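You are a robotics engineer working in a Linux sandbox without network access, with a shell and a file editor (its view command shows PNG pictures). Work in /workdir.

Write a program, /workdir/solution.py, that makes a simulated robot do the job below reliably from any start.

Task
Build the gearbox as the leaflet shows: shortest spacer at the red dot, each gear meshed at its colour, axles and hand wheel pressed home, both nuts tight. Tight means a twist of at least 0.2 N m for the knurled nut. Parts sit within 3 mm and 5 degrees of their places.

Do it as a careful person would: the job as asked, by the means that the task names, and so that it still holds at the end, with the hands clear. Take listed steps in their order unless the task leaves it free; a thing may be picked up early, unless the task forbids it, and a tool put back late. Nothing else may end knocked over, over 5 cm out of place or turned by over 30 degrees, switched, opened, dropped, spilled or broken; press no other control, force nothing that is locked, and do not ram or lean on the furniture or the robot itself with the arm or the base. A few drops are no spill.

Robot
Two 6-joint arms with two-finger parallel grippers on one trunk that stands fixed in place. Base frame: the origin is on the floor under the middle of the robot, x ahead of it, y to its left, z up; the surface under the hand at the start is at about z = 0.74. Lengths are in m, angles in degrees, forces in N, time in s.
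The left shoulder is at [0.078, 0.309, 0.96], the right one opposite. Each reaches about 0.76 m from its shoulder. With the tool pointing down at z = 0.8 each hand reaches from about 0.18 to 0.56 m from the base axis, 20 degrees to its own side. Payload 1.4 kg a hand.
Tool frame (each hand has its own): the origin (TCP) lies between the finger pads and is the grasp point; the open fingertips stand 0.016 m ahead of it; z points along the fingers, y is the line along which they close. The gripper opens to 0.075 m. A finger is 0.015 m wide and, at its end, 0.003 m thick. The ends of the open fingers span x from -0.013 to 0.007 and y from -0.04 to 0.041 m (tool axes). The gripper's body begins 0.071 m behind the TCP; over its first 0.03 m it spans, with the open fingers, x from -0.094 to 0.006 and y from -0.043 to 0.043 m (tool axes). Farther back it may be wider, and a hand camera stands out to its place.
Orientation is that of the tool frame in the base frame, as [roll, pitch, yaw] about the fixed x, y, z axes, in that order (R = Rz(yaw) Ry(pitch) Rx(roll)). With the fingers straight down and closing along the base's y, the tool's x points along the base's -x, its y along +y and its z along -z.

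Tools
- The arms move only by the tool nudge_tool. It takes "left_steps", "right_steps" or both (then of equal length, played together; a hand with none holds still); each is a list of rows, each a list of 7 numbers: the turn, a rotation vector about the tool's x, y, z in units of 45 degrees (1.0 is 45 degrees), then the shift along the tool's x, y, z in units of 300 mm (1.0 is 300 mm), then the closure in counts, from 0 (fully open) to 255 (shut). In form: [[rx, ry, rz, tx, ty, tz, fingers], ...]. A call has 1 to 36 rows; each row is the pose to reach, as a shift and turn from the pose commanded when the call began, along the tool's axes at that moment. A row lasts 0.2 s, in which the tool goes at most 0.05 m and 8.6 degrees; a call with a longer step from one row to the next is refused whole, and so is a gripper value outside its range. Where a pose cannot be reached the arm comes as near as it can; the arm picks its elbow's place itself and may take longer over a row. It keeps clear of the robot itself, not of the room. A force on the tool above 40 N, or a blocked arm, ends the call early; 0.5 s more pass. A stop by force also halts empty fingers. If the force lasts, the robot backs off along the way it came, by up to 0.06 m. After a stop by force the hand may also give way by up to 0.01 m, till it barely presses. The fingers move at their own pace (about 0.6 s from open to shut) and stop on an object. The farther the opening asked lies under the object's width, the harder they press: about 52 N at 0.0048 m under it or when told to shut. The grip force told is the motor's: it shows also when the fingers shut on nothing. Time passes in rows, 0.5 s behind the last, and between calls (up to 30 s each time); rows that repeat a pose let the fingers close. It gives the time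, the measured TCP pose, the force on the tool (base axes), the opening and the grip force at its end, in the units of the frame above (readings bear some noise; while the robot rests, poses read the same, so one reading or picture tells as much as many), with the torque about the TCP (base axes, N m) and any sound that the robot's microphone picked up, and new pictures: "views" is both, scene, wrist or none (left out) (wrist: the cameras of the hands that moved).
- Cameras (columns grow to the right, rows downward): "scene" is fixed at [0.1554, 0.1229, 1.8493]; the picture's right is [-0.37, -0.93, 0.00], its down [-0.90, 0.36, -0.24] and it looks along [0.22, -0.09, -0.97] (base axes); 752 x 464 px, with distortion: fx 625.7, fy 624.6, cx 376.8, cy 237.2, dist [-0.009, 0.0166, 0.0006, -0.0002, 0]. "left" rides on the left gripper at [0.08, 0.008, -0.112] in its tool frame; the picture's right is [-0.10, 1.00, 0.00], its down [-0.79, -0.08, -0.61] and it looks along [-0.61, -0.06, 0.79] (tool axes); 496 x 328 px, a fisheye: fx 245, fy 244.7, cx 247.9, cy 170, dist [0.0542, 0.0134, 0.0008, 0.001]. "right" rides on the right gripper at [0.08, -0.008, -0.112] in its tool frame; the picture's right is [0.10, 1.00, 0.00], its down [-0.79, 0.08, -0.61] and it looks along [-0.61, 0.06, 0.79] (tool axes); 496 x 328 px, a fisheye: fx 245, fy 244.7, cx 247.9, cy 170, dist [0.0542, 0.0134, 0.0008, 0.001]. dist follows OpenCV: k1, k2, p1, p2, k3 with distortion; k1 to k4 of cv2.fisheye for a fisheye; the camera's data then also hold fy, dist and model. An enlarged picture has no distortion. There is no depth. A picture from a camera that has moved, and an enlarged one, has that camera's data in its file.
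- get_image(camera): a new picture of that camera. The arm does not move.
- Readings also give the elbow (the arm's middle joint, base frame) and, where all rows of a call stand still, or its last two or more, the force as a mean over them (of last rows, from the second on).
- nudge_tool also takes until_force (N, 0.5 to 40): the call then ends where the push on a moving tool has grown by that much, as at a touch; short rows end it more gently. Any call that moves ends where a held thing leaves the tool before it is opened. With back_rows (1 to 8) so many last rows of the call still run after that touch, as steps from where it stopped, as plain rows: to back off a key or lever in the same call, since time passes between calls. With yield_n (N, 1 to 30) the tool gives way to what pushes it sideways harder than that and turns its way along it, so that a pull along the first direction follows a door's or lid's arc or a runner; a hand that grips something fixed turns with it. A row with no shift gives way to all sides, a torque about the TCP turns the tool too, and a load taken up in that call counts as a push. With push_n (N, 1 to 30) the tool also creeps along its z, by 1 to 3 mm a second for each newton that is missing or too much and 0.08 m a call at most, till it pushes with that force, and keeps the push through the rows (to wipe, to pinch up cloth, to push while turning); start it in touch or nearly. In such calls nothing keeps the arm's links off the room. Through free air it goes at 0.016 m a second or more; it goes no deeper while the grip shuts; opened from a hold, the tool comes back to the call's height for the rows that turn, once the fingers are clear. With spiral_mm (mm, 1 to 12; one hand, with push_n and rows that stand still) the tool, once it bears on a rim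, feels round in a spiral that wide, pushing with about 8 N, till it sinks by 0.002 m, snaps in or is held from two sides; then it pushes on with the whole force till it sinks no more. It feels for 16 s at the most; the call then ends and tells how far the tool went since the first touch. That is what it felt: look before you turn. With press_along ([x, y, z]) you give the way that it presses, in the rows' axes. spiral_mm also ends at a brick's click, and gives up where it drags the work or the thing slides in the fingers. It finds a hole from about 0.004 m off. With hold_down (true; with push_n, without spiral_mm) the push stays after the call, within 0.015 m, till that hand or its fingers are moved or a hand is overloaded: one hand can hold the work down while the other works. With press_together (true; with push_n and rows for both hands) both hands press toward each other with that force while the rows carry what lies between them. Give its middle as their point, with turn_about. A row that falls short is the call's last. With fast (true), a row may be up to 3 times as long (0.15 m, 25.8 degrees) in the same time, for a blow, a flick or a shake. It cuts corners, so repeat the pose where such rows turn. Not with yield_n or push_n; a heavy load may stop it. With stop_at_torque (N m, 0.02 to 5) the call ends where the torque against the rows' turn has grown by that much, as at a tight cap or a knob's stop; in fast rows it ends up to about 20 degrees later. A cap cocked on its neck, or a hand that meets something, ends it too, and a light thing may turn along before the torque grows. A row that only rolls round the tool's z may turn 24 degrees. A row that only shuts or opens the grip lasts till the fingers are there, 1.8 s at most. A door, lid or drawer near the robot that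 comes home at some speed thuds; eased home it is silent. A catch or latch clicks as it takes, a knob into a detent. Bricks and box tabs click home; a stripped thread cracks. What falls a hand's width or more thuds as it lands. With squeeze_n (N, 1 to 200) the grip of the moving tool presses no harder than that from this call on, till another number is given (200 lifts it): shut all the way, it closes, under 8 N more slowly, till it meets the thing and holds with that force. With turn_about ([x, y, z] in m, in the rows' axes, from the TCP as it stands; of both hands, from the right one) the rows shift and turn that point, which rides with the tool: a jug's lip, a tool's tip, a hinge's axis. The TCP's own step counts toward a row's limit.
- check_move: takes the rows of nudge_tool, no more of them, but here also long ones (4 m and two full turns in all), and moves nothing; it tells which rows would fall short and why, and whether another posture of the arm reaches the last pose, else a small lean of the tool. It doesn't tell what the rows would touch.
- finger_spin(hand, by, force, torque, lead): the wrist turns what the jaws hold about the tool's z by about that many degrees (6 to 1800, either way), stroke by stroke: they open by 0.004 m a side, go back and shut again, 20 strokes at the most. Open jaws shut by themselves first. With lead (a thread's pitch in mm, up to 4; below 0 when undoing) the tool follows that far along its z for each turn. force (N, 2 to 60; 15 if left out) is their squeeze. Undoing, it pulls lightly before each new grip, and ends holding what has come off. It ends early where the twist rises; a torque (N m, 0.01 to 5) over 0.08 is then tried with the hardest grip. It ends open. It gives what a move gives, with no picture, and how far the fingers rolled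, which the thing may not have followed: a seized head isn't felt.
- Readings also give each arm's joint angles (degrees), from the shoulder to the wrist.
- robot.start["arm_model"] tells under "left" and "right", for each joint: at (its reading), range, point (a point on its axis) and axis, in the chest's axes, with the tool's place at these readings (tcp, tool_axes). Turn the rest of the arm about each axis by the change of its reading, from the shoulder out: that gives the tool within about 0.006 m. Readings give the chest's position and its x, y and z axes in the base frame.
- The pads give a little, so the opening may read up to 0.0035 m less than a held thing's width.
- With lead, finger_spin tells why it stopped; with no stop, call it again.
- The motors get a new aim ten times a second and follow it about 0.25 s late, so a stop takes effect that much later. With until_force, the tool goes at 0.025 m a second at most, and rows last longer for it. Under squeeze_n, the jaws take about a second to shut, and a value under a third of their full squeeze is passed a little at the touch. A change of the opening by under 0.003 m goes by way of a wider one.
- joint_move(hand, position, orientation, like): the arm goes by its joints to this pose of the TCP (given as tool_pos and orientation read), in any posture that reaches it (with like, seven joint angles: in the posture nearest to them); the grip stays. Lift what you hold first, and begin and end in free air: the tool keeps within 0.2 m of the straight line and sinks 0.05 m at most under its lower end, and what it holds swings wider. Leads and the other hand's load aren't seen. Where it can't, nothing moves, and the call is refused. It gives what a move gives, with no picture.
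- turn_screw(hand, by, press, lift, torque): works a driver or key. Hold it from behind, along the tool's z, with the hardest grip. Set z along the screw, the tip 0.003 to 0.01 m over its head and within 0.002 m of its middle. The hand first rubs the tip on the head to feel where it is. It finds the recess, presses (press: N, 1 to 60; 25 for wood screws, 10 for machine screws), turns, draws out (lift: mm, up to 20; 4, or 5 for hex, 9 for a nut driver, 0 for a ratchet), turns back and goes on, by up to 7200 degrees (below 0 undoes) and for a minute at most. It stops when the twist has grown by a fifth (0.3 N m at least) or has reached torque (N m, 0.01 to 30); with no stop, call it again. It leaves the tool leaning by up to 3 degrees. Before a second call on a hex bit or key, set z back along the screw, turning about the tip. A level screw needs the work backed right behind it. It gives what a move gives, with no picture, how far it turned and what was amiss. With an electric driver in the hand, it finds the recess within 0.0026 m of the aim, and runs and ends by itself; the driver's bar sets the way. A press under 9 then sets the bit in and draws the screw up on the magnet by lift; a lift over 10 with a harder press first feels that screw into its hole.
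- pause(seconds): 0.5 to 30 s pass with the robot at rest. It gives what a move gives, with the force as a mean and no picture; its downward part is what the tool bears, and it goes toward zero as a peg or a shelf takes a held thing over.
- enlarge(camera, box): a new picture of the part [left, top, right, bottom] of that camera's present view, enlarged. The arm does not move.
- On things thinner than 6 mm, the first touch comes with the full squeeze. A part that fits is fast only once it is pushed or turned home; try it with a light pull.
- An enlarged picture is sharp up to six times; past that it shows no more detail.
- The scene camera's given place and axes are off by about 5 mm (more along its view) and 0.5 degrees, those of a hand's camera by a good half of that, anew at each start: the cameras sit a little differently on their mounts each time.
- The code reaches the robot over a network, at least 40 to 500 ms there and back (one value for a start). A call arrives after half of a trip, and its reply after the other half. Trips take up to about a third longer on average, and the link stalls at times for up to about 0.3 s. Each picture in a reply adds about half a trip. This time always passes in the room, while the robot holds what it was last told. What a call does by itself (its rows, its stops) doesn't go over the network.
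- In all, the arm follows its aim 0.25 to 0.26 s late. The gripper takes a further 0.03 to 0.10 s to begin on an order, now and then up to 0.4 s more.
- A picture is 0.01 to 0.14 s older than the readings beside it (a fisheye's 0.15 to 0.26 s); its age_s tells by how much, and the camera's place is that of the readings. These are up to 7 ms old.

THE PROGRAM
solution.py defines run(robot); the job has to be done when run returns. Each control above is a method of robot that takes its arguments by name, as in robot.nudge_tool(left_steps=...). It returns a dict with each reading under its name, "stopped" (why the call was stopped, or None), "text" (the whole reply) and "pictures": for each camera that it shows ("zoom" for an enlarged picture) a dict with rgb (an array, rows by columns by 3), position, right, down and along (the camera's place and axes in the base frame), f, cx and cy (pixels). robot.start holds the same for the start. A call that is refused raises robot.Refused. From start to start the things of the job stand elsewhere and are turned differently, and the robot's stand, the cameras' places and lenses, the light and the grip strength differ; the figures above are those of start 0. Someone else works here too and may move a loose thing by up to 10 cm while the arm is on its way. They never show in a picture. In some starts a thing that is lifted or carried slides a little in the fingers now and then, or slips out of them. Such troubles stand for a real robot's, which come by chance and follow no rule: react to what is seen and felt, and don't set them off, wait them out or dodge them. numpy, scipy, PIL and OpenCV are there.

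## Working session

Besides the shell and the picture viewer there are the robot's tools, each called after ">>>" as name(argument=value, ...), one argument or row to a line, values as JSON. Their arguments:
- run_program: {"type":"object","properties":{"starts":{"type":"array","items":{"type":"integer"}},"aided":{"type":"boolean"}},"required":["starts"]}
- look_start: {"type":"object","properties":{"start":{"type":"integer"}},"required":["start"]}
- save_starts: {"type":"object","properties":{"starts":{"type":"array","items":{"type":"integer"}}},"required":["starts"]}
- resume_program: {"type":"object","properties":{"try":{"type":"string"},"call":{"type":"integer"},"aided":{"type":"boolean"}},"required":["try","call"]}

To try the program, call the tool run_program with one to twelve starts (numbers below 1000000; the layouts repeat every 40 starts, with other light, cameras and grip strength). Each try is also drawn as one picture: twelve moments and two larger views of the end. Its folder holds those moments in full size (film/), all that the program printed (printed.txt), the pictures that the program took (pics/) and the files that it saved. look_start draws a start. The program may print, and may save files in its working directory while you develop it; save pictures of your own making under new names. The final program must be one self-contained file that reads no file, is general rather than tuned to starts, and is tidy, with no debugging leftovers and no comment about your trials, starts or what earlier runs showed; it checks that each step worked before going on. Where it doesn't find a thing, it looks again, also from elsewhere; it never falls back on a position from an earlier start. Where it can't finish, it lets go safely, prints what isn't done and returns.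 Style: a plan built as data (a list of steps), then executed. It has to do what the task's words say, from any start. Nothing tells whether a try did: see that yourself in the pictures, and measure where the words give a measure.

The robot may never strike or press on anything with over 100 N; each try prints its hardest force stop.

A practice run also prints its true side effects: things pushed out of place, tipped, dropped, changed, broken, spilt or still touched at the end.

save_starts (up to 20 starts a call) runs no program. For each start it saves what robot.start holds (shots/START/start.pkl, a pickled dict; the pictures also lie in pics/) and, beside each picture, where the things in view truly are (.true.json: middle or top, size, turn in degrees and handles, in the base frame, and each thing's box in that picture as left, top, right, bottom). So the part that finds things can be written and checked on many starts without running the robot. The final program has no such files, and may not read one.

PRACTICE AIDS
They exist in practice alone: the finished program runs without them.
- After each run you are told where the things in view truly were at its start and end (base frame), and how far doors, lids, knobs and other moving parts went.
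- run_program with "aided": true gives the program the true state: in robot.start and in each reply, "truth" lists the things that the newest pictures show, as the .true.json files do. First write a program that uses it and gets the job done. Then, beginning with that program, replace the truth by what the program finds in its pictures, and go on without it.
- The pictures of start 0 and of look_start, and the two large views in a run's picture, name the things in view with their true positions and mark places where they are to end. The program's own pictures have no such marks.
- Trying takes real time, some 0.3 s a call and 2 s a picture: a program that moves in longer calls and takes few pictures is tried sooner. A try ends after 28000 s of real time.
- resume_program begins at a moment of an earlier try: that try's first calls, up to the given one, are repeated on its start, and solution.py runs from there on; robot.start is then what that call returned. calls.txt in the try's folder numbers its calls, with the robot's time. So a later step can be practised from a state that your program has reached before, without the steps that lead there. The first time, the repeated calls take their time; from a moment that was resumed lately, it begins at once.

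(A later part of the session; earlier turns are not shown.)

>>> run_program(
  starts=[20,21,22,23,24,25,26,27,28,29,30,31],
)

```text
start 20: the program ran to its end; ended at 1385 s after 757 calls; force stops 0; side effects: none; picture: runs/034_start20/film.png
truly, at the start (base frame, m): gearbox base middle [0.412, -0.018, 0.792], turned -132.0 degrees; shortest spacer middle [0.406, 0.24, 0.75], turned -86.0 degrees; red gearbox gear middle [0.335, -0.3, 0.755], turned -90.0 degrees; short spacer middle [0.413, 0.363, 0.756], turned -84.0 degrees; blue gearbox gear middle [0.422, -0.391, 0.755], turned 37.0 degrees; long spacer middle [0.376, 0.217, 0.762], turned -102.0 degrees; green gearbox gear middle [0.32, -0.209, 0.755], turned -166.0 degrees; longest spacer middle [0.426, 0.304, 0.768], turned 133.0 degrees; orange gearbox gear middle [0.41, -0.295, 0.761], turned -90.0 degrees; gearbox pillar middle [0.559, -0.19, 0.771], turned -124.0 degrees; gearbox pillar middle [0.304, -0.462, 0.771], turned 171.0 degrees; gearbox bridge middle [0.319, 0.264, 0.759], turned -86.0 degrees; steel axle middle [0.468, 0.354, 0.788], turned -86.0 degrees; steel axle middle [0.472, 0.3, 0.788], turned -86.0 degrees; steel axle middle [0.476, 0.245, 0.788], turned -86.0 degrees; steel axle middle [0.479, 0.19, 0.788], turned -86.0 degrees
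truly, at the end (base frame, m): gearbox base middle [0.412, -0.018, 0.792], turned -132.0 degrees; shortest spacer middle [0.453, 0.027, 0.768], turned -97.0 degrees; red gearbox gear middle [0.453, 0.027, 0.785], turned -63.0 degrees; short spacer middle [0.426, -0.003, 0.774], turned -135.0 degrees; blue gearbox gear middle [0.426, -0.003, 0.797], turned 82.0 degrees; long spacer middle [0.399, -0.033, 0.78], turned -142.0 degrees; green gearbox gear middle [0.399, -0.033, 0.809], turned -120.0 degrees; longest spacer middle [0.371, -0.063, 0.786], turned 83.0 degrees; orange gearbox gear middle [0.372, -0.064, 0.827], turned -48.0 degrees; gearbox pillar middle [0.484, 0.062, 0.793], turned -94.0 degrees; gearbox pillar middle [0.339, -0.099, 0.793], turned -120.0 degrees; gearbox bridge middle [0.411, -0.018, 0.827], turned -132.0 degrees; steel axle middle [0.372, -0.063, 0.79], turned -129.0 degrees; steel axle middle [0.399, -0.033, 0.79], turned -136.0 degrees; steel axle middle [0.453, 0.026, 0.79], turned -116.0 degrees; steel axle middle [0.426, -0.003, 0.79], turned -107.0 degrees
The gearbox is built.

start 21: the program ran to its end; ended at 1569 s after 749 calls; force stops 0; side effects: none; picture: runs/034_start21/film.png
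truly, at the start (base frame, m): gearbox base middle [0.433, 0.112, 0.792], turned -176.0 degrees; shortest spacer middle [0.379, 0.343, 0.75], turned -20.0 degrees; red gearbox gear middle [0.363, -0.203, 0.755], turned -94.0 degrees; short spacer middle [0.388, 0.47, 0.756], turned -163.0 degrees; blue gearbox gear middle [0.432, -0.288, 0.755], turned -94.0 degrees; long spacer middle [0.369, 0.291, 0.762], turned 108.0 degrees; green gearbox gear middle [0.369, -0.123, 0.755], turned -94.0 degrees; longest spacer middle [0.44, 0.451, 0.768], turned -106.0 degrees; orange gearbox gear middle [0.438, -0.203, 0.761], turned -94.0 degrees; gearbox pillar middle [0.538, -0.025, 0.771], turned -2.0 degrees; gearbox pillar middle [0.439, -0.039, 0.771], turned -147.0 degrees; gearbox bridge middle [0.316, 0.39, 0.759], turned -90.0 degrees; steel axle middle [0.471, 0.47, 0.788], turned -90.0 degrees; steel axle middle [0.471, 0.415, 0.788], turned -90.0 degrees; steel axle middle [0.471, 0.36, 0.788], turned -90.0 degrees; steel axle middle [0.471, 0.305, 0.788], turned -90.0 degrees
truly, at the end (base frame, m): gearbox base middle [0.433, 0.112, 0.792], turned -175.0 degrees; shortest spacer middle [0.493, 0.117, 0.768], turned -62.0 degrees; red gearbox gear middle [0.494, 0.117, 0.785], turned -14.0 degrees; short spacer middle [0.453, 0.114, 0.774], turned 85.0 degrees; blue gearbox gear middle [0.453, 0.114, 0.797], turned -89.0 degrees; long spacer middle [0.414, 0.11, 0.78], turned 51.0 degrees; green gearbox gear middle [0.414, 0.11, 0.809], turned 22.0 degrees; longest spacer middle [0.373, 0.107, 0.786], turned -173.0 degrees; orange gearbox gear middle [0.373, 0.108, 0.827], turned -56.0 degrees; gearbox pillar middle [0.326, 0.103, 0.793], turned -12.0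 degrees; gearbox pillar middle [0.541, 0.121, 0.793], turned -117.0 degrees; gearbox bridge middle [0.434, 0.111, 0.827], turned -175.0 degrees; steel axle middle [0.494, 0.117, 0.79], turned -139.0 degrees; steel axle middle [0.413, 0.11, 0.79], turned -149.0 degrees; steel axle middle [0.373, 0.107, 0.79], turned -119.0 degrees; steel axle middle [0.453, 0.114, 0.79], turned -109.0 degrees
Looking again, since the orange gear is not where it was.
The gearbox is built.

start 22: the program ran to its end; ended at 1724 s after 747 calls; force stops 0; side effects: none; picture: runs/034_start22/film.png
truly, at the start (base frame, m): gearbox base middle [0.442, 0.102, 0.792], turned -95.0 degrees; shortest spacer middle [0.435, 0.353, 0.75], turned -87.0 degrees; red gearbox gear middle [0.358, -0.179, 0.755], turned -88.0 degrees; short spacer middle [0.375, 0.555, 0.752], turned 17.0 degrees; blue gearbox gear middle [0.397, -0.359, 0.751], turned -178.0 degrees; long spacer middle [0.406, 0.283, 0.762], turned 36.0 degrees; green gearbox gear middle [0.355, -0.099, 0.755], turned -88.0 degrees; longest spacer middle [0.435, 0.386, 0.768], turned -14.0 degrees; orange gearbox gear middle [0.504, -0.224, 0.761], turned 130.0 degrees; gearbox pillar middle [0.42, -0.261, 0.775], turned -84.0 degrees; gearbox pillar middle [0.588, -0.139, 0.771], turned 2.0 degrees; gearbox bridge middle [0.349, 0.379, 0.759], turned -87.0 degrees; steel axle middle [0.5, 0.466, 0.788], turned -87.0 degrees; steel axle middle [0.503, 0.411, 0.788], turned -87.0 degrees; steel axle middle [0.505, 0.356, 0.788], turned -87.0 degrees; steel axle middle [0.508, 0.301, 0.788], turned -87.0 degrees
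truly, at the end (base frame, m): gearbox base middle [0.442, 0.102, 0.792], turned -96.0 degrees; shortest spacer middle [0.448, 0.162, 0.768], turned -156.0 degrees; red gearbox gear middle [0.448, 0.162, 0.785], turned -124.0 degrees; short spacer middle [0.444, 0.122, 0.774], turned -33.0 degrees; blue gearbox gear middle [0.444, 0.122, 0.797], turned -97.0 degrees; long spacer middle [0.44, 0.081, 0.78], turned 43.0 degrees; green gearbox gear middle [0.44, 0.082, 0.809], turned -133.0 degrees; longest spacer middle [0.436, 0.042, 0.786], turned -119.0 degrees; orange gearbox gear middle [0.436, 0.042, 0.827], turned 166.0 degrees; gearbox pillar middle [0.453, 0.209, 0.793], turned -30.0 degrees; gearbox pillar middle [0.43, -0.006, 0.793], turned 52.0 degrees; gearbox bridge middle [0.442, 0.101, 0.827], turned -96.0 degrees; steel axle middle [0.448, 0.162, 0.79], turned -127.0 degrees; steel axle middle [0.436, 0.042, 0.79], turned -138.0 degrees; steel axle middle [0.44, 0.082, 0.79], turned -127.0 degrees; steel axle middle [0.444, 0.122, 0.79], turned -117.0 degrees
The gearbox is built.

start 23: the program ran to its end; ended at 1517 s after 754 calls; force stops 0; side effects: none; picture: runs/034_start23/film.png
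truly, at the start (base frame, m): gearbox base middle [0.431, 0.039, 0.792], turned 8.0 degrees; shortest spacer middle [0.425, 0.233, 0.75], turned 172.0 degrees; red gearbox gear middle [0.396, -0.287, 0.755], turned -90.0 degrees; short spacer middle [0.475, 0.447, 0.752], turned -99.0 degrees; blue gearbox gear middle [0.471, -0.367, 0.755], turned -90.0 degrees; long spacer middle [0.479, 0.17, 0.762], turned 16.0 degrees; green gearbox gear middle [0.429, -0.078, 0.751], turned -178.0 degrees; longest spacer middle [0.524, 0.295, 0.768], turned -75.0 degrees; orange gearbox gear middle [0.471, -0.282, 0.761], turned -90.0 degrees; gearbox pillar middle [0.667, -0.456, 0.771], turned -118.0 degrees; gearbox pillar middle [0.318, -0.322, 0.771], turned 100.0 degrees; gearbox bridge middle [0.39, 0.274, 0.759], turned -99.0 degrees; steel axle middle [0.555, 0.328, 0.788], turned -99.0 degrees; steel axle middle [0.547, 0.274, 0.788], turned -99.0 degrees; steel axle middle [0.538, 0.219, 0.788], turned -99.0 degrees; steel axle middle [0.529, 0.165, 0.788], turned -99.0 degrees
truly, at the end (base frame, m): gearbox base middle [0.432, 0.039, 0.792], turned 9.0 degrees; shortest spacer middle [0.373, 0.03, 0.768], turned 53.0 degrees; red gearbox gear middle [0.373, 0.03, 0.785], turned -96.0 degrees; short spacer middle [0.412, 0.035, 0.774], turned 175.0 degrees; blue gearbox gear middle [0.413, 0.036, 0.797], turned -63.0 degrees; long spacer middle [0.452, 0.042, 0.78], turned 106.0 degrees; green gearbox gear middle [0.452, 0.042, 0.809], turned -180.0 degrees; longest spacer middle [0.493, 0.048, 0.786], turned -78.0 degrees; orange gearbox gear middle [0.493, 0.048, 0.827], turned -14.0 degrees; gearbox pillar middle [0.539, 0.055, 0.793], turned -87.0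 degrees; gearbox pillar middle [0.325, 0.022, 0.793], turned 170.0 degrees; gearbox bridge middle [0.432, 0.039, 0.827], turned 9.0 degrees; steel axle middle [0.452, 0.042, 0.79], turned -118.0 degrees; steel axle middle [0.413, 0.036, 0.79], turned -149.0 degrees; steel axle middle [0.373, 0.03, 0.79], turned -119.0 degrees; steel axle middle [0.493, 0.048, 0.79], turned -99.0 degrees
The gearbox is built.

start 24: the program ran to its end; ended at 1057 s after 612 calls; force stops 0; side effects: none; picture: runs/034_start24/film.png
truly, at the start (base frame, m): gearbox base middle [0.28, -0.011, 0.792], turned -104.0 degrees; shortest spacer middle [0.384, 0.223, 0.75], turned 90.0 degrees; red gearbox gear middle [0.296, -0.287, 0.755], turned -90.0 degrees; short spacer middle [0.419, 0.388, 0.756], turned 137.0 degrees; blue gearbox gear middle [0.487, -0.464, 0.751], turned 104.0 degrees; long spacer middle [0.315, 0.144, 0.758], turned -165.0 degrees; green gearbox gear middle [0.296, -0.207, 0.755], turned -90.0 degrees; longest spacer middle [0.35, 0.281, 0.768], turned 170.0 degrees; orange gearbox gear middle [0.371, -0.282, 0.761], turned -90.0 degrees; gearbox pillar middle [0.224, -0.298, 0.771], turned -56.0 degrees; gearbox pillar middle [0.648, -0.345, 0.771], turned 109.0 degrees; gearbox bridge middle [0.299, 0.295, 0.759], turned -92.0 degrees; steel axle middle [0.457, 0.369, 0.788], turned -92.0 degrees; steel axle middle [0.455, 0.314, 0.788], turned -92.0 degrees; steel axle middle [0.453, 0.259, 0.788], turned -92.0 degrees; steel axle middle [0.45, 0.204, 0.788], turned -92.0 degrees
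truly, at the end (base frame, m): gearbox base middle [0.28, -0.011, 0.792], turned -104.0 degrees; red gearbox gear middle [0.294, 0.048, 0.785], turned -26.0 degrees; blue gearbox gear middle [0.285, 0.008, 0.797], turned -162.0 degrees; long spacer middle [0.275, -0.031, 0.78], turned 165.0 degrees; green gearbox gear middle [0.274, -0.03, 0.809], turned -29.0 degrees; longest spacer middle [0.265, -0.07, 0.786], turned 120.0 degrees; orange gearbox gear middle [0.266, -0.07, 0.827], turned -45.0 degrees; gearbox pillar middle [0.224, -0.298, 0.771], turned -56.0 degrees; gearbox pillar middle [0.648, -0.345, 0.771], turned 109.0 degrees; gearbox bridge middle [0.299, 0.295, 0.759], turned -92.0 degrees; steel axle middle [0.284, 0.008, 0.79], turned -142.0 degrees; steel axle middle [0.294, 0.048, 0.79], turned -133.0 degrees; steel axle middle [0.275, -0.031, 0.79], turned -163.0 degrees; knurled nut middle [0.41, -0.199, 0.75], turned 126.0 degrees; knurled nut middle [0.473, -0.249, 0.75], turned -17.0 degrees; hand wheel middle [0.337, -0.493, 0.748], turned 45.0 degrees
Looking again, since the robot refused a call (row 1 steps farther than a row can; nothing moved).
Looking again, since the robot refused a call (row 1 steps farther than a row can; nothing moved).
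Looking again, since the robot refused a call (row 1 steps farther than a row can; nothing moved).
Looking again, since the robot refused a call (row 1 steps farther than a row can; nothing moved).
Looking again, since the robot refused a call (row 1 steps farther than a row can; nothing moved).
Stopped, since the robot refused a call (row 1 steps farther than a row can; nothing moved). Not done: pillar, pillar, bridge, nut, nut, hand wheel

start 25: the program ran to its end; ended at 1658 s after 787 calls; force stops 0; side effects: none; picture: runs/034_start25/film.png
truly, at the start (base frame, m): gearbox base middle [0.379, -0.005, 0.792], turned 52.0 degrees; shortest spacer middle [0.325, 0.272, 0.75], turned -159.0 degrees; red gearbox gear middle [0.296, -0.287, 0.755], turned -90.0 degrees; short spacer middle [0.31, 0.392, 0.756], turned -180.0 degrees; blue gearbox gear middle [0.417, -0.372, 0.755], turned 140.0 degrees; long spacer middle [0.399, 0.224, 0.762], turned -174.0 degrees; green gearbox gear middle [0.296, -0.207, 0.755], turned -90.0 degrees; longest spacer middle [0.406, 0.35, 0.768], turned 96.0 degrees; orange gearbox gear middle [0.371, -0.282, 0.761], turned -90.0 degrees; gearbox pillar middle [0.647, -0.348, 0.771], turned -14.0 degrees; gearbox pillar middle [0.385, -0.484, 0.771], turned 57.0 degrees; gearbox bridge middle [0.285, 0.275, 0.759], turned -82.0 degrees; steel axle middle [0.427, 0.376, 0.788], turned -82.0 degrees; steel axle middle [0.435, 0.322, 0.788], turned -82.0 degrees; steel axle middle [0.443, 0.267, 0.788], turned -82.0 degrees; steel axle middle [0.451, 0.213, 0.788], turned -82.0 degrees
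truly, at the end (base frame, m): gearbox base middle [0.379, -0.005, 0.792], turned 52.0 degrees; red gearbox gear middle [0.341, -0.052, 0.785], turned -36.0 degrees; blue gearbox gear middle [0.366, -0.021, 0.797], turned -156.0 degrees; long spacer middle [0.391, 0.011, 0.78], turned 131.0 degrees; green gearbox gear middle [0.391, 0.011, 0.809], turned 24.0 degrees; longest spacer middle [0.416, 0.043, 0.786], turned 136.0 degrees; orange gearbox gear middle [0.417, 0.043, 0.827], turned 2.0 degrees; gearbox pillar middle [0.446, 0.08, 0.793], turned -74.0 degrees; gearbox pillar middle [0.312, -0.09, 0.793], turned 127.0 degrees; gearbox bridge middle [0.38, -0.004, 0.827], turned 52.0 degrees; steel axle middle [0.341, -0.052, 0.79], turned -142.0 degrees; steel axle middle [0.366, -0.021, 0.79], turned -133.0 degrees; steel axle middle [0.391, 0.011, 0.79], turned -113.0 degrees; knurled nut middle [0.312, -0.09, 0.836], turned -96.0 degrees; knurled nut middle [0.445, 0.08, 0.836], turned -165.0 degrees; hand wheel middle [0.417, 0.043, 0.842], turned -143.0 degrees
Looking again, since there is no free way for the arm.
Looking again, since the bridge slipped out of the fingers.
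The gearbox is built.

start 26: the program ran to its end; ended at 1557 s after 746 calls; force stops 0; side effects: none; picture: runs/034_start26/film.png
truly, at the start (base frame, m): gearbox base middle [0.519, 0.117, 0.792], turned 53.0 degrees; shortest spacer middle [0.458, 0.343, 0.75], turned 23.0 degrees; red gearbox gear middle [0.396, -0.187, 0.755], turned -90.0 degrees; short spacer middle [0.543, 0.579, 0.752], turned -61.0 degrees; blue gearbox gear middle [0.471, -0.267, 0.755], turned -90.0 degrees; long spacer middle [0.45, 0.307, 0.762], turned -113.0 degrees; green gearbox gear middle [0.339, 0.081, 0.751], turned 6.0 degrees; longest spacer middle [0.464, 0.417, 0.768], turned -87.0 degrees; orange gearbox gear middle [0.492, -0.146, 0.761], turned 111.0 degrees; gearbox pillar middle [0.503, -0.36, 0.771], turned -61.0 degrees; gearbox pillar middle [0.393, -0.339, 0.771], turned -114.0 degrees; gearbox bridge middle [0.401, 0.383, 0.759], turned -90.0 degrees; steel axle middle [0.556, 0.463, 0.788], turned -90.0 degrees; steel axle middle [0.556, 0.408, 0.788], turned -90.0 degrees; steel axle middle [0.556, 0.353, 0.788], turned -90.0 degrees; steel axle middle [0.556, 0.298, 0.788], turned -90.0 degrees
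truly, at the end (base frame, m): gearbox base middle [0.516, 0.119, 0.792], turned 55.0 degrees; shortest spacer middle [0.481, 0.07, 0.768], turned 5.0 degrees; red gearbox gear middle [0.481, 0.07, 0.785], turned -64.0 degrees; short spacer middle [0.504, 0.103, 0.774], turned -48.0 degrees; blue gearbox gear middle [0.504, 0.103, 0.797], turned -49.0 degrees; long spacer middle [0.527, 0.136, 0.78], turned -141.0 degrees; green gearbox gear middle [0.527, 0.136, 0.809], turned 24.0 degrees; longest spacer middle [0.551, 0.169, 0.786], turned -139.0 degrees; orange gearbox gear middle [0.551, 0.17, 0.827], turned 158.0 degrees; gearbox pillar middle [0.578, 0.208, 0.793], turned 103.0 degrees; gearbox pillar middle [0.454, 0.03, 0.793], turned -63.0 degrees; gearbox bridge middle [0.516, 0.12, 0.827], turned 55.0 degrees; steel axle middle [0.504, 0.103, 0.79], turned -128.0 degrees; steel axle middle [0.527, 0.136, 0.79], turned -118.0 degrees; steel axle middle [0.551, 0.17, 0.79], turned -108.0 degrees; steel axle middle [0.482, 0.07, 0.79], turned -118.0 degrees
The gearbox is built.

start 27: the program ran to its end; ended at 1326 s after 661 calls; force stops 0; side effects: none; picture: runs/034_start27/film.png
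truly, at the start (base frame, m): gearbox base middle [0.535, -0.027, 0.792], turned 15.0 degrees; red gearbox gear middle [0.446, -0.287, 0.755], turned -90.0 degrees; short spacer middle [0.534, 0.397, 0.756], turned -50.0 degrees; blue gearbox gear middle [0.507, -0.504, 0.751], turned -16.0 degrees; long spacer middle [0.512, 0.188, 0.762], turned -53.0 degrees; green gearbox gear middle [0.446, -0.207, 0.755], turned -90.0 degrees; longest spacer middle [0.479, 0.341, 0.768], turned -83.0 degrees; orange gearbox gear middle [0.521, -0.282, 0.761], turned -90.0 degrees; gearbox pillar middle [0.717, -0.297, 0.771], turned -24.0 degrees; gearbox pillar middle [0.416, -0.132, 0.771], turned -71.0 degrees; gearbox bridge middle [0.419, 0.289, 0.759], turned -88.0 degrees; steel axle middle [0.571, 0.374, 0.788], turned -88.0 degrees; steel axle middle [0.573, 0.319, 0.788], turned -88.0 degrees; steel axle middle [0.575, 0.264, 0.788], turned -88.0 degrees; steel axle middle [0.577, 0.209, 0.788], turned -88.0 degrees; knurled nut middle [0.526, -0.202, 0.75], turned -90.0 degrees
truly, at the end (base frame, m): gearbox base middle [0.535, -0.027, 0.792], turned 15.0 degrees; red gearbox gear middle [0.477, -0.044, 0.785], turned -74.0 degrees; short spacer middle [0.516, -0.033, 0.774], turned -121.0 degrees; blue gearbox gear middle [0.516, -0.033, 0.797], turned 16.0 degrees; long spacer middle [0.555, -0.022, 0.78], turned -92.0 degrees; green gearbox gear middle [0.555, -0.022, 0.809], turned -75.0 degrees; longest spacer middle [0.594, -0.012, 0.786], turned -154.0 degrees; orange gearbox gear middle [0.594, -0.012, 0.827], turned -63.0 degrees; gearbox pillar middle [0.639, 0.002, 0.793], turned 7.0 degrees; gearbox pillar middle [0.431, -0.056, 0.793], turned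 -62.0 degrees; gearbox bridge middle [0.419, 0.289, 0.759], turned -90.0 degrees; steel axle middle [0.516, -0.033, 0.79], turned -148.0 degrees; steel axle middle [0.555, -0.022, 0.79], turned -138.0 degrees; steel axle middle [0.477, -0.043, 0.79], turned -108.0 degrees; knurled nut middle [0.526, -0.202, 0.75], turned -90.0 degrees; knurled nut middle [0.586, -0.242, 0.75], turned 92.0 degrees
Looking again, since the base plate is not where it was.
Looking again, since the base plate is not where it was.
Looking again, since the base plate is not where it was.
Looking again, since the base plate is not where it was.
Looking again, since the base plate is not where it was.
Stopped, since the base plate is not where it was. Not done: bridge, nut, nut, hand wheel

start 28: the program ran to its end; ended at 1431 s after 712 calls; force stops 0; side effects: none; picture: runs/034_start28/film.png
truly, at the start (base frame, m): gearbox base middle [0.493, 0.001, 0.792], turned 90.0 degrees; shortest spacer middle [0.446, 0.238, 0.75], turned -159.0 degrees; red gearbox gear middle [0.346, -0.287, 0.755], turned -90.0 degrees; short spacer middle [0.435, 0.393, 0.756], turned -87.0 degrees; blue gearbox gear middle [0.421, -0.367, 0.755], turned -90.0 degrees; long spacer middle [0.41, 0.033, 0.758], turned -110.0 degrees; green gearbox gear middle [0.3, -0.005, 0.751], turned 162.0 degrees; longest spacer middle [0.359, 0.355, 0.768], turned -172.0 degrees; orange gearbox gear middle [0.421, -0.282, 0.761], turned -90.0 degrees; gearbox pillar middle [0.256, -0.208, 0.771], turned 10.0 degrees; gearbox pillar middle [0.443, -0.469, 0.771], turned 71.0 degrees; gearbox bridge middle [0.32, 0.305, 0.759], turned -91.0 degrees; steel axle middle [0.476, 0.383,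 0.788], turned -91.0 degrees; steel axle middle [0.475, 0.328, 0.788], turned -91.0 degrees; steel axle middle [0.475, 0.273, 0.788], turned -91.0 degrees; steel axle middle [0.474, 0.218, 0.788], turned -91.0 degrees
truly, at the end (base frame, m): gearbox base middle [0.493, 0.0, 0.792], turned 90.0 degrees; shortest spacer middle [0.492, -0.06, 0.768], turned 172.0 degrees; red gearbox gear middle [0.493, -0.06, 0.785], turned -23.0 degrees; short spacer middle [0.493, -0.02, 0.774], turned -161.0 degrees; blue gearbox gear middle [0.492, -0.02, 0.797], turned -79.0 degrees; long spacer middle [0.493, 0.021, 0.78], turned -118.0 degrees; green gearbox gear middle [0.493, 0.021, 0.809], turned 159.0 degrees; longest spacer middle [0.494, 0.061, 0.786], turned 140.0 degrees; orange gearbox gear middle [0.494, 0.061, 0.827], turned -43.0 degrees; gearbox pillar middle [0.492, -0.108, 0.793], turned 16.0 degrees; gearbox pillar middle [0.493, 0.109, 0.793], turned 141.0 degrees; gearbox bridge middle [0.493, 0.0, 0.827], turned 90.0 degrees; steel axle middle [0.493, -0.02, 0.79], turned -141.0 degrees; steel axle middle [0.493, -0.06, 0.79], turned -131.0 degrees; steel axle middle [0.493, 0.021, 0.79], turned -121.0 degrees; steel axle middle [0.494, 0.061, 0.79], turned -111.0 degrees
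The gearbox is built.

start 29: the program ran to its end; ended at 1456 s after 745 calls; force stops 0; side effects: none; picture: runs/034_start29/film.png
truly, at the start (base frame, m): gearbox base middle [0.45, -0.004, 0.792], turned -124.0 degrees; shortest spacer middle [0.45, 0.283, 0.75], turned -29.0 degrees; red gearbox gear middle [0.329, -0.282, 0.755], turned -90.0 degrees; short spacer middle [0.472, 0.352, 0.756], turned -121.0 degrees; blue gearbox gear middle [0.454, -0.354, 0.755], turned 107.0 degrees; long spacer middle [0.393, 0.184, 0.762], turned -128.0 degrees; green gearbox gear middle [0.246, -0.175, 0.751], turned 160.0 degrees; longest spacer middle [0.389, 0.312, 0.768], turned 0.0 degrees; orange gearbox gear middle [0.404, -0.276, 0.761], turned -90.0 degrees; gearbox pillar middle [0.661, -0.248, 0.771], turned 75.0 degrees; gearbox pillar middle [0.359, -0.438, 0.771], turned 50.0 degrees; gearbox bridge middle [0.343, 0.295, 0.759], turned -92.0 degrees; steel axle middle [0.5, 0.371, 0.788], turned -92.0 degrees; steel axle middle [0.499, 0.316, 0.788], turned -92.0 degrees; steel axle middle [0.497, 0.261, 0.788], turned -92.0 degrees; steel axle middle [0.496, 0.206, 0.788], turned -92.0 degrees
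truly, at the end (base frame, m): gearbox base middle [0.45, -0.004, 0.792], turned -124.0 degrees; shortest spacer middle [0.485, 0.046, 0.768], turned -76.0 degrees; red gearbox gear middle [0.485, 0.046, 0.785], turned -53.0 degrees; short spacer middle [0.462, 0.012, 0.774], turned 111.0 degrees; blue gearbox gear middle [0.462, 0.012, 0.797], turned 179.0 degrees; long spacer middle [0.439, -0.021, 0.78], turned -160.0 degrees; green gearbox gear middle [0.439, -0.02, 0.809], turned -128.0 degrees; longest spacer middle [0.417, -0.054, 0.786], turned -49.0 degrees; orange gearbox gear middle [0.417, -0.055, 0.827], turned -28.0 degrees; gearbox pillar middle [0.389, -0.093, 0.793], turned 75.0 degrees; gearbox bridge middle [0.45, -0.004, 0.827], turned -124.0 degrees; steel axle middle [0.485, 0.046, 0.79], turned -132.0 degrees; steel axle middle [0.439, -0.021, 0.79], turned -132.0 degrees; steel axle middle [0.416, -0.055, 0.79], turned -132.0 degrees; steel axle middle [0.462, 0.013, 0.79], turned -112.0 degrees; knurled nut middle [0.389, -0.093, 0.836], turned 3.0 degrees
The gearbox is built.

start 30: the program ran to its end; ended at 1523 s after 709 calls; force stops 0; side effects: none; picture: runs/034_start30/film.png
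truly, at the start (base frame, m): gearbox base middle [0.43, -0.019, 0.792], turned -90.0 degrees; shortest spacer middle [0.355, 0.28, 0.75], turned 30.0 degrees; red gearbox gear middle [0.346, -0.287, 0.755], turned -90.0 degrees; short spacer middle [0.405, 0.352, 0.756], turned -90.0 degrees; blue gearbox gear middle [0.415, -0.487, 0.751], turned 165.0 degrees; long spacer middle [0.497, 0.119, 0.758], turned -76.0 degrees; green gearbox gear middle [0.263, -0.264, 0.751], turned 15.0 degrees; longest spacer middle [0.422, 0.297, 0.768], turned 59.0 degrees; orange gearbox gear middle [0.421, -0.282, 0.761], turned -90.0 degrees; gearbox pillar middle [0.326, -0.097, 0.771], turned 164.0 degrees; gearbox pillar middle [0.53, -0.093, 0.771], turned -106.0 degrees; gearbox bridge middle [0.316, 0.3, 0.759], turned -93.0 degrees; steel axle middle [0.475, 0.37, 0.788], turned -93.0 degrees; steel axle middle [0.472, 0.316, 0.788], turned -93.0 degrees; steel axle middle [0.468, 0.261, 0.788], turned -93.0 degrees; steel axle middle [0.465, 0.206, 0.788], turned -93.0 degrees
truly, at the end (base frame, m): gearbox base middle [0.432, -0.019, 0.792], turned -90.0 degrees; shortest spacer middle [0.432, 0.041, 0.768], turned -68.0 degrees; red gearbox gear middle [0.432, 0.041, 0.785], turned -31.0 degrees; short spacer middle [0.432, 0.001, 0.774], turned -111.0 degrees; blue gearbox gear middle [0.432, 0.001, 0.797], turned -130.0 degrees; long spacer middle [0.431, -0.039, 0.78], turned -137.0 degrees; green gearbox gear middle [0.431, -0.039, 0.809], turned -23.0 degrees; longest spacer middle [0.431, -0.08, 0.786], turned 13.0 degrees; orange gearbox gear middle [0.431, -0.08, 0.827], turned -42.0 degrees; gearbox pillar middle [0.433, 0.089, 0.793], turned -166.0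 degrees; gearbox pillar middle [0.431, -0.127, 0.793], turned -61.0 degrees; gearbox bridge middle [0.432, -0.019, 0.827], turned -90.0 degrees; steel axle middle [0.431, -0.08, 0.79], turned -124.0 degrees; steel axle middle [0.431, -0.039, 0.79], turned -134.0 degrees; steel axle middle [0.432, 0.041, 0.79], turned -124.0 degrees; steel axle middle [0.432, 0.001, 0.79], turned -115.0 degrees
The gearbox is built.

start 31: the program ran to its end; ended at 1801 s after 852 calls; force stops 0; side effects: none; picture: runs/034_start31/film.png
truly, at the start (base frame, m): gearbox base middle [0.438, 0.053, 0.792], turned 149.0 degrees; shortest spacer middle [0.428, 0.25, 0.75], turned -171.0 degrees; red gearbox gear middle [0.339, -0.223, 0.755], turned -91.0 degrees; short spacer middle [0.42, 0.47, 0.752], turned 116.0 degrees; blue gearbox gear middle [0.461, -0.42, 0.751], turned 92.0 degrees; long spacer middle [0.418, 0.201, 0.762], turned -145.0 degrees; green gearbox gear middle [0.341, -0.143, 0.755], turned -91.0 degrees; longest spacer middle [0.39, 0.357, 0.768], turned -115.0 degrees; orange gearbox gear middle [0.459, -0.197, 0.761], turned 93.0 degrees; gearbox pillar middle [0.7, -0.311, 0.771], turned 95.0 degrees; gearbox pillar middle [0.498, -0.263, 0.775], turned 123.0 degrees; gearbox bridge middle [0.323, 0.313, 0.759], turned -96.0 degrees; steel axle middle [0.486, 0.375, 0.788], turned -96.0 degrees; steel axle middle [0.48, 0.32, 0.788], turned -96.0 degrees; steel axle middle [0.474, 0.266, 0.788], turned -96.0 degrees; steel axle middle [0.468, 0.211, 0.788], turned -96.0 degrees
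truly, at the end (base frame, m): gearbox base middle [0.439, 0.057, 0.792], turned 151.0 degrees; red gearbox gear middle [0.492, 0.028, 0.785], turned -32.0 degrees; short spacer middle [0.457, 0.047, 0.774], turned -20.0 degrees; blue gearbox gear middle [0.457, 0.047, 0.797], turned 167.0 degrees; long spacer middle [0.421, 0.067, 0.78], turned 148.0 degrees; green gearbox gear middle [0.422, 0.067, 0.809], turned -76.0 degrees; longest spacer middle [0.387, 0.087, 0.786], turned -105.0 degrees; orange gearbox gear middle [0.387, 0.087, 0.827], turned 144.0 degrees; gearbox pillar middle [0.345, 0.109, 0.793], turned 98.0 degrees; gearbox pillar middle [0.533, 0.005, 0.793], turned 144.0 degrees; gearbox bridge middle [0.44, 0.057, 0.827], turned 151.0 degrees; steel axle middle [0.492, 0.028, 0.79], turned -134.0 degrees; steel axle middle [0.457, 0.047, 0.79], turned -125.0 degrees; steel axle middle [0.422, 0.067, 0.79], turned -114.0 degrees; knurled nut middle [0.534, 0.005, 0.836], turned -109.0 degrees; knurled nut middle [0.345, 0.109, 0.836], turned 23.0 degrees
Looking again, since the 24 mm spacer is not where it was.
Looking again, since there is no free way for the arm.
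The gearbox is built.
```

```bash
cd /workdir; ls runs/034_start24 | head; ls runs/034_start24/pics | head; ls runs/034_start24/pics | wc -l; head -c 1500 runs/034_start24/calls.txt; grep -n -i refus runs/034_start24/calls.txt | cut -c1-400; cat dev/replay.py; cat runs/034_start24/pics/$(ls runs/034_start24/pics | grep json | sed -n 20p)
```

```text
calls.txt
film
film.png
pics
printed.txt
solution.py
000_left.json
000_left.png
000_right.json
000_right.png
000_scene.json
000_scene.png
005_left.json
005_left.png
006_zoom.json
006_zoom.png
504
1 1.4 s nudge_tool
2 4.0 s nudge_tool
3 7.4 s nudge_tool
4 7.5 s get_image
5 10.6 s enlarge
6 12.8 s nudge_tool
7 12.9 s get_image
8 13.1 s enlarge
9 20.6 s nudge_tool
10 20.7 s get_image
11 20.9 s enlarge
12 24.2 s nudge_tool
13 24.3 s get_image
14 24.5 s enlarge
15 30.9 s nudge_tool
16 31.0 s get_image
17 31.2 s enlarge
18 35.2 s nudge_tool
19 35.3 s get_image
20 35.5 s enlarge
21 39.1 s nudge_tool
22 39.2 s get_image
23 39.4 s enlarge
24 44.0 s nudge_tool
25 44.1 s get_image
26 44.3 s enlarge
27 46.5 s nudge_tool
28 46.6 s get_image
29 46.8 s enlarge
30 52.4 s nudge_tool
31 52.5 s get_image
32 52.7 s enlarge
33 56.2 s nudge_tool
34 56.3 s get_image
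35 56.5 s enlarge
36 58.9 s nudge_tool
37 59.1 s get_image
38 59.2 s enlarge
39 61.9 s nudge_tool
40 62.0 s get_image
41 64.6 s nudge_tool
42 64.7 s get_image
43 67.0 s nudge_tool
44 67.1 s get_image
45 69.3 s nudge_tool
46 69.5 s get_image
47 71.1 s nudge_tool
48 71.2 s get_image
49 73.7 s nudge_tool
50 77.1 s nudge_tool
51 77.2 s get_image
52 80.3 s enlarge
53 83.7 s nudge_tool
54 83.8 s get_image
55 84.0 s enlarge
56 88.5 s nudge_tool
57 88.7 s get_image
58 88.8 s enlarge
59 93.2 s nudge_tool
60 93.2 s get_image
61 93.4 s enlarge
62 101.2 s nudge_tool
63 101.3 s get_image
64 101.5 s enlarge
65 109.4 s nudge_tool
66 109.5 s get_image
67 109.7 s enlarge
68 112.3 s nudge_tool
69 112.4 s get_image
70 112.6 s enlarge
71 116.5 s nudge_tool
72 116.6 s get_image
73 116.8 s enlarge
74 121.7 s nudge_tool
75 121.8 s get_image
76 122.0 simport pickle, numpy as np
np.set_printoptions(precision=2,suppress=True,linewidth=200)
def load(d):
    f=open(f'/workdir/runs/{d}/calls.pkl','rb'); st=pickle.load(f); C=[]
    while True:
        try: C.append(pickle.load(f))
        except Exception: break
    return st,C
class End(BaseException): pass
class Replay:
    class Refused(Exception): pass
    def __init__(s,d): s.start,s.C=load(d); s.n=0; s.truth=s.start.get('truth')
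    def __getattr__(s,name):
        def call(**k):
            if s.n>=len(s.C): raise End('end')
            n,kk,r=s.C[s.n]
            if n!=name: raise End(f'diverged at {s.n}: {name} vs {n}')
            s.n+=1
            if isinstance(r,str): raise s.Refused(r)
            s.truth=r.get('truth',s.truth)
            return r
        return call
{"position": [0.1793, 0.0183, 1.0079], "right": [0.0842, 0.9909, 0.1052], "down": [0.6131, -0.1348, 0.7783], "along": [0.7854, -0.0011, -0.6189], "f": 245.0, "cx": 247.9, "cy": 170.0, "fy": 244.7, "dist": [0.0542, 0.0134, 0.0008, 0.001], "model": "fisheye", "age_s": 0.203}
```

View /workdir/runs/034_start27/film.png

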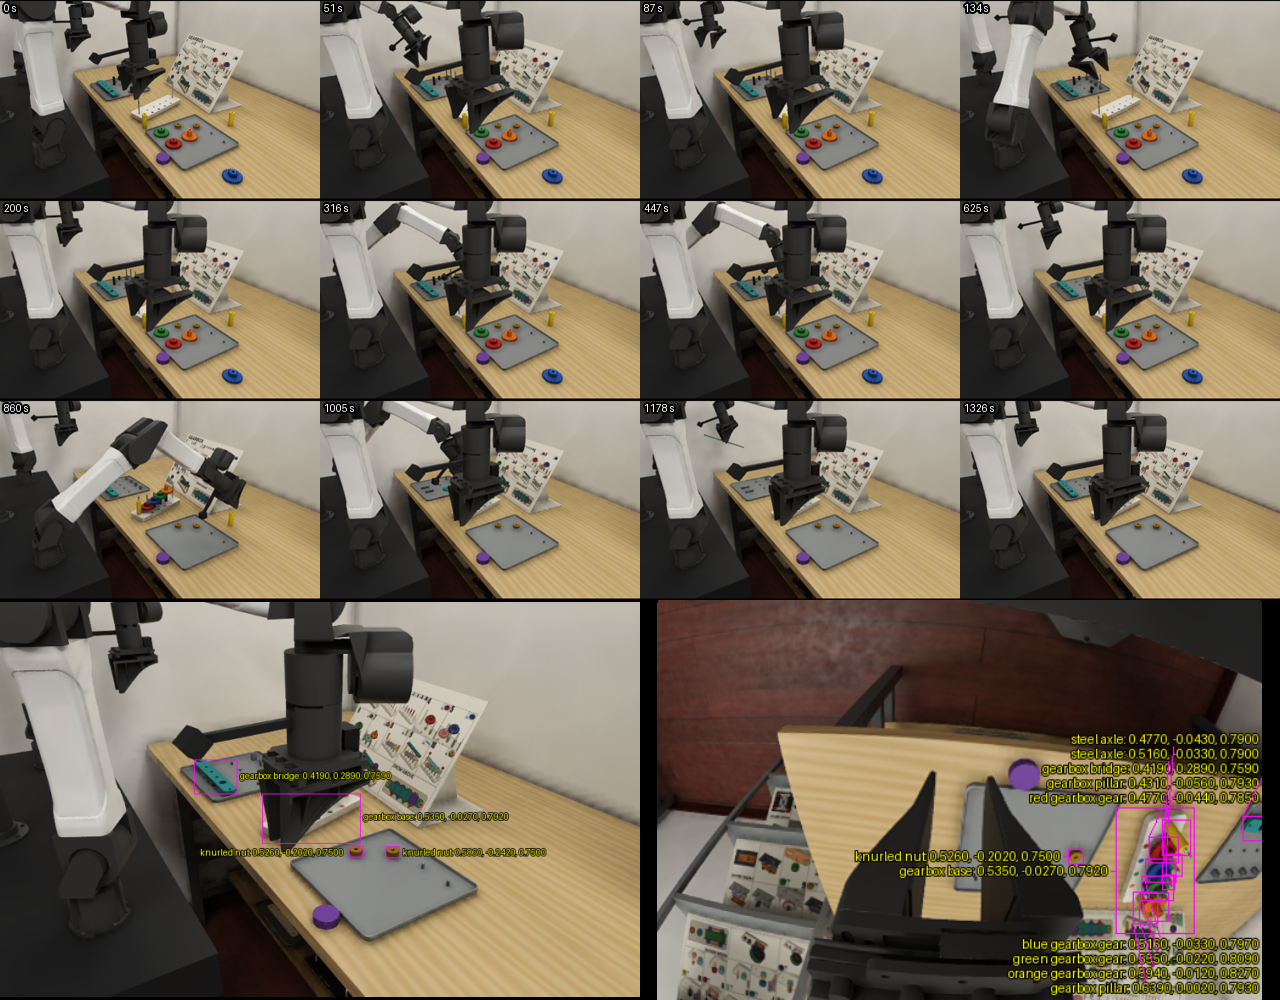

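```bash
cd /workdir; sed -n '440,661p' runs/034_start27/calls.txt | awk '{printf "%s:%s ", $1, substr($4,1,1)} END {print ""}'; ls runs/034_start27/pics | grep png | tail -150 | tr '\n' ' ' | sed 's/.png//g'; cat dev/viz.py; ls shots | head -30
```

```text
440:e 441:n 442:e 443:n 444:n 445:n 446:e 447:e 448:n 449:n 450:e 451:n 452:n 453:n 454:n 455:n 456:n 457:n 458:n 459:n 460:n 461:e 462:e 463:n 464:n 465:n 466:e 467:n 468:e 469:n 470:n 471:n 472:n 473:e 474:e 475:n 476:n 477:n 478:g 479:n 480:g 481:n 482:g 483:n 484:g 485:n 486:g 487:n 488:g 489:n 490:g 491:n 492:n 493:g 494:n 495:g 496:n 497:g 498:n 499:g 500:n 501:g 502:n 503:g 504:n 505:g 506:n 507:n 508:n 509:e 510:e 511:n 512:n 513:n 514:g 515:n 516:g 517:n 518:g 519:n 520:g 521:n 522:g 523:n 524:g 525:n 526:g 527:n 528:n 529:g 530:n 531:g 532:n 533:g 534:n 535:g 536:n 537:g 538:n 539:g 540:n 541:g 542:n 543:n 544:n 545:e 546:e 547:n 548:n 549:n 550:g 551:n 552:g 553:n 554:g 555:n 556:g 557:n 558:g 559:n 560:g 561:n 562:g 563:n 564:n 565:g 566:n 567:g 568:n 569:g 570:n 571:g 572:n 573:g 574:n 575:g 576:n 577:g 578:n 579:n 580:n 581:e 582:e 583:n 584:n 585:n 586:g 587:n 588:g 589:n 590:g 591:n 592:g 593:n 594:g 595:n 596:g 597:n 598:g 599:n 600:n 601:g 602:n 603:g 604:n 605:g 606:n 607:g 608:n 609:g 610:n 611:g 612:n 613:g 614:n 615:n 616:n 617:e 618:e 619:n 620:n 621:n 622:g 623:n 624:g 625:n 626:g 627:n 628:g 629:n 630:g 631:n 632:g 633:n 634:g 635:n 636:n 637:g 638:n 639:g 640:n 641:g 642:n 643:g 644:n 645:g 646:n 647:g 648:n 649:g 650:n 651:n 652:n 653:e 654:e 655:n 656:n 657:e 658:n 659:n 660:n 661:n 
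299_zoom 300_zoom 303_zoom 305_zoom 309_zoom 310_zoom 311_zoom 314_zoom 327_zoom 328_zoom 330_zoom 332_zoom 337_zoom 338_zoom 339_zoom 342_zoom 354_zoom 355_zoom 360_zoom 362_zoom 366_zoom 367_zoom 368_zoom 371_zoom 383_zoom 384_zoom 386_zoom 388_zoom 394_zoom 395_zoom 396_zoom 399_zoom 409_zoom 410_zoom 412_zoom 414_zoom 419_zoom 420_zoom 421_zoom 424_zoom 433_zoom 434_zoom 436_zoom 438_zoom 441_zoom 445_zoom 446_zoom 447_zoom 450_zoom 458_zoom 459_zoom 461_zoom 464_zoom 468_zoom 469_zoom 472_zoom 484_zoom 485_zoom 488_zoom 490_zoom 494_zoom 495_zoom 498_zoom 509_zoom 510_zoom 515_zoom 517_zoom 522_zoom 523_zoom 527_left 529_left 532_left 534_left 536_left 538_left 540_left 543_right 545_right 547_right 549_right 551_right 553_right 555_right 560_zoom 561_zoom 565_left 567_left 569_left 571_left 573_left 575_left 577_left 580_right 582_right 584_right 586_right 589_right 591_right 593_right 597_zoom 598_zoom 602_left 604_left 606_left 608_left 610_left 612_left 614_left 618_right 620_right 622_right 624_right 626_right 628_right 630_right 634_zoom 635_zoom 639_left 641_left 643_left 646_left 648_left 650_left 652_left 655_right 657_right 659_right 661_right 663_right 665_right 667_right 671_zoom 672_zoom 677_left 679_left 681_left 683_left 685_left 687_left 689_left 692_right 694_right 696_right 698_right 700_right 702_right 704_right 708_zoom 709_zoom 713_zoom import numpy as np, cv2
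from PIL import Image
def grid(ims,cols,out='/tmp/a.png',size=None):
    if size: ims=[cv2.resize(i,(size,int(size*i.shape[0]/i.shape[1])),interpolation=cv2.INTER_AREA if size<i.shape[1] else cv2.INTER_CUBIC) for i in ims]
    w=max(i.shape[1] for i in ims); h=max(i.shape[0] for i in ims); rows=(len(ims)+cols-1)//cols
    m=np.zeros((rows*h,cols*w,3),np.uint8)
    for k,i in enumerate(ims):
        if i.ndim==2: i=np.dstack([i]*3)
        m[(k//cols)*h:(k//cols)*h+i.shape[0],(k%cols)*w:(k%cols)*w+i.shape[1]]=i
    Image.fromarray(m).save(out)
def overlay(G,p,items,crop=None,scale=2,gain=1.0):
    im=cv2.resize(np.clip(p.lens['rgb']*float(gain),0,255).astype(np.uint8),None,fx=scale,fy=scale,interpolation=cv2.INTER_CUBIC); allp=[]
    for it in items:
        shape,at=it[:2]; sol=it[2] if len(it)>2 else ()
        e,px,n=G['edges_in_view'](p,shape,at,sol)
        for q,o in zip(px,e.outline):
            q=(q+.5)*scale-.5; allp.append(q)
            cv2.circle(im,(int(q[0]*16),int(q[1]*16)),14,(0,255,0) if o else (255,255,0),-1,cv2.LINE_AA,4)
    if crop and allp:
        a=np.array(allp); c=(a.min(0)+a.max(0))/2; h=np.ptp(a,axis=0).max()/2+crop
        im=cv2.getRectSubPix(im,(int(2*h),int(2*h)),(float(c[0]),float(c[1])))
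    return im
0
1
10
11
12
13
14
15
16
17
18
19
2
3
4
5
6
7
8
9
```

>>> save_starts(
  starts=[24,25,27,31],
)

```text
shots/24: start.pkl, pics/000_scene.true.json, pics/000_right.true.json, pics/000_left.true.json
shots/25: start.pkl, pics/000_scene.true.json, pics/000_right.true.json, pics/000_left.true.json
shots/27: start.pkl, pics/000_scene.true.json, pics/000_right.true.json, pics/000_left.true.json
shots/31: start.pkl, pics/000_scene.true.json, pics/000_right.true.json, pics/000_left.true.json
```

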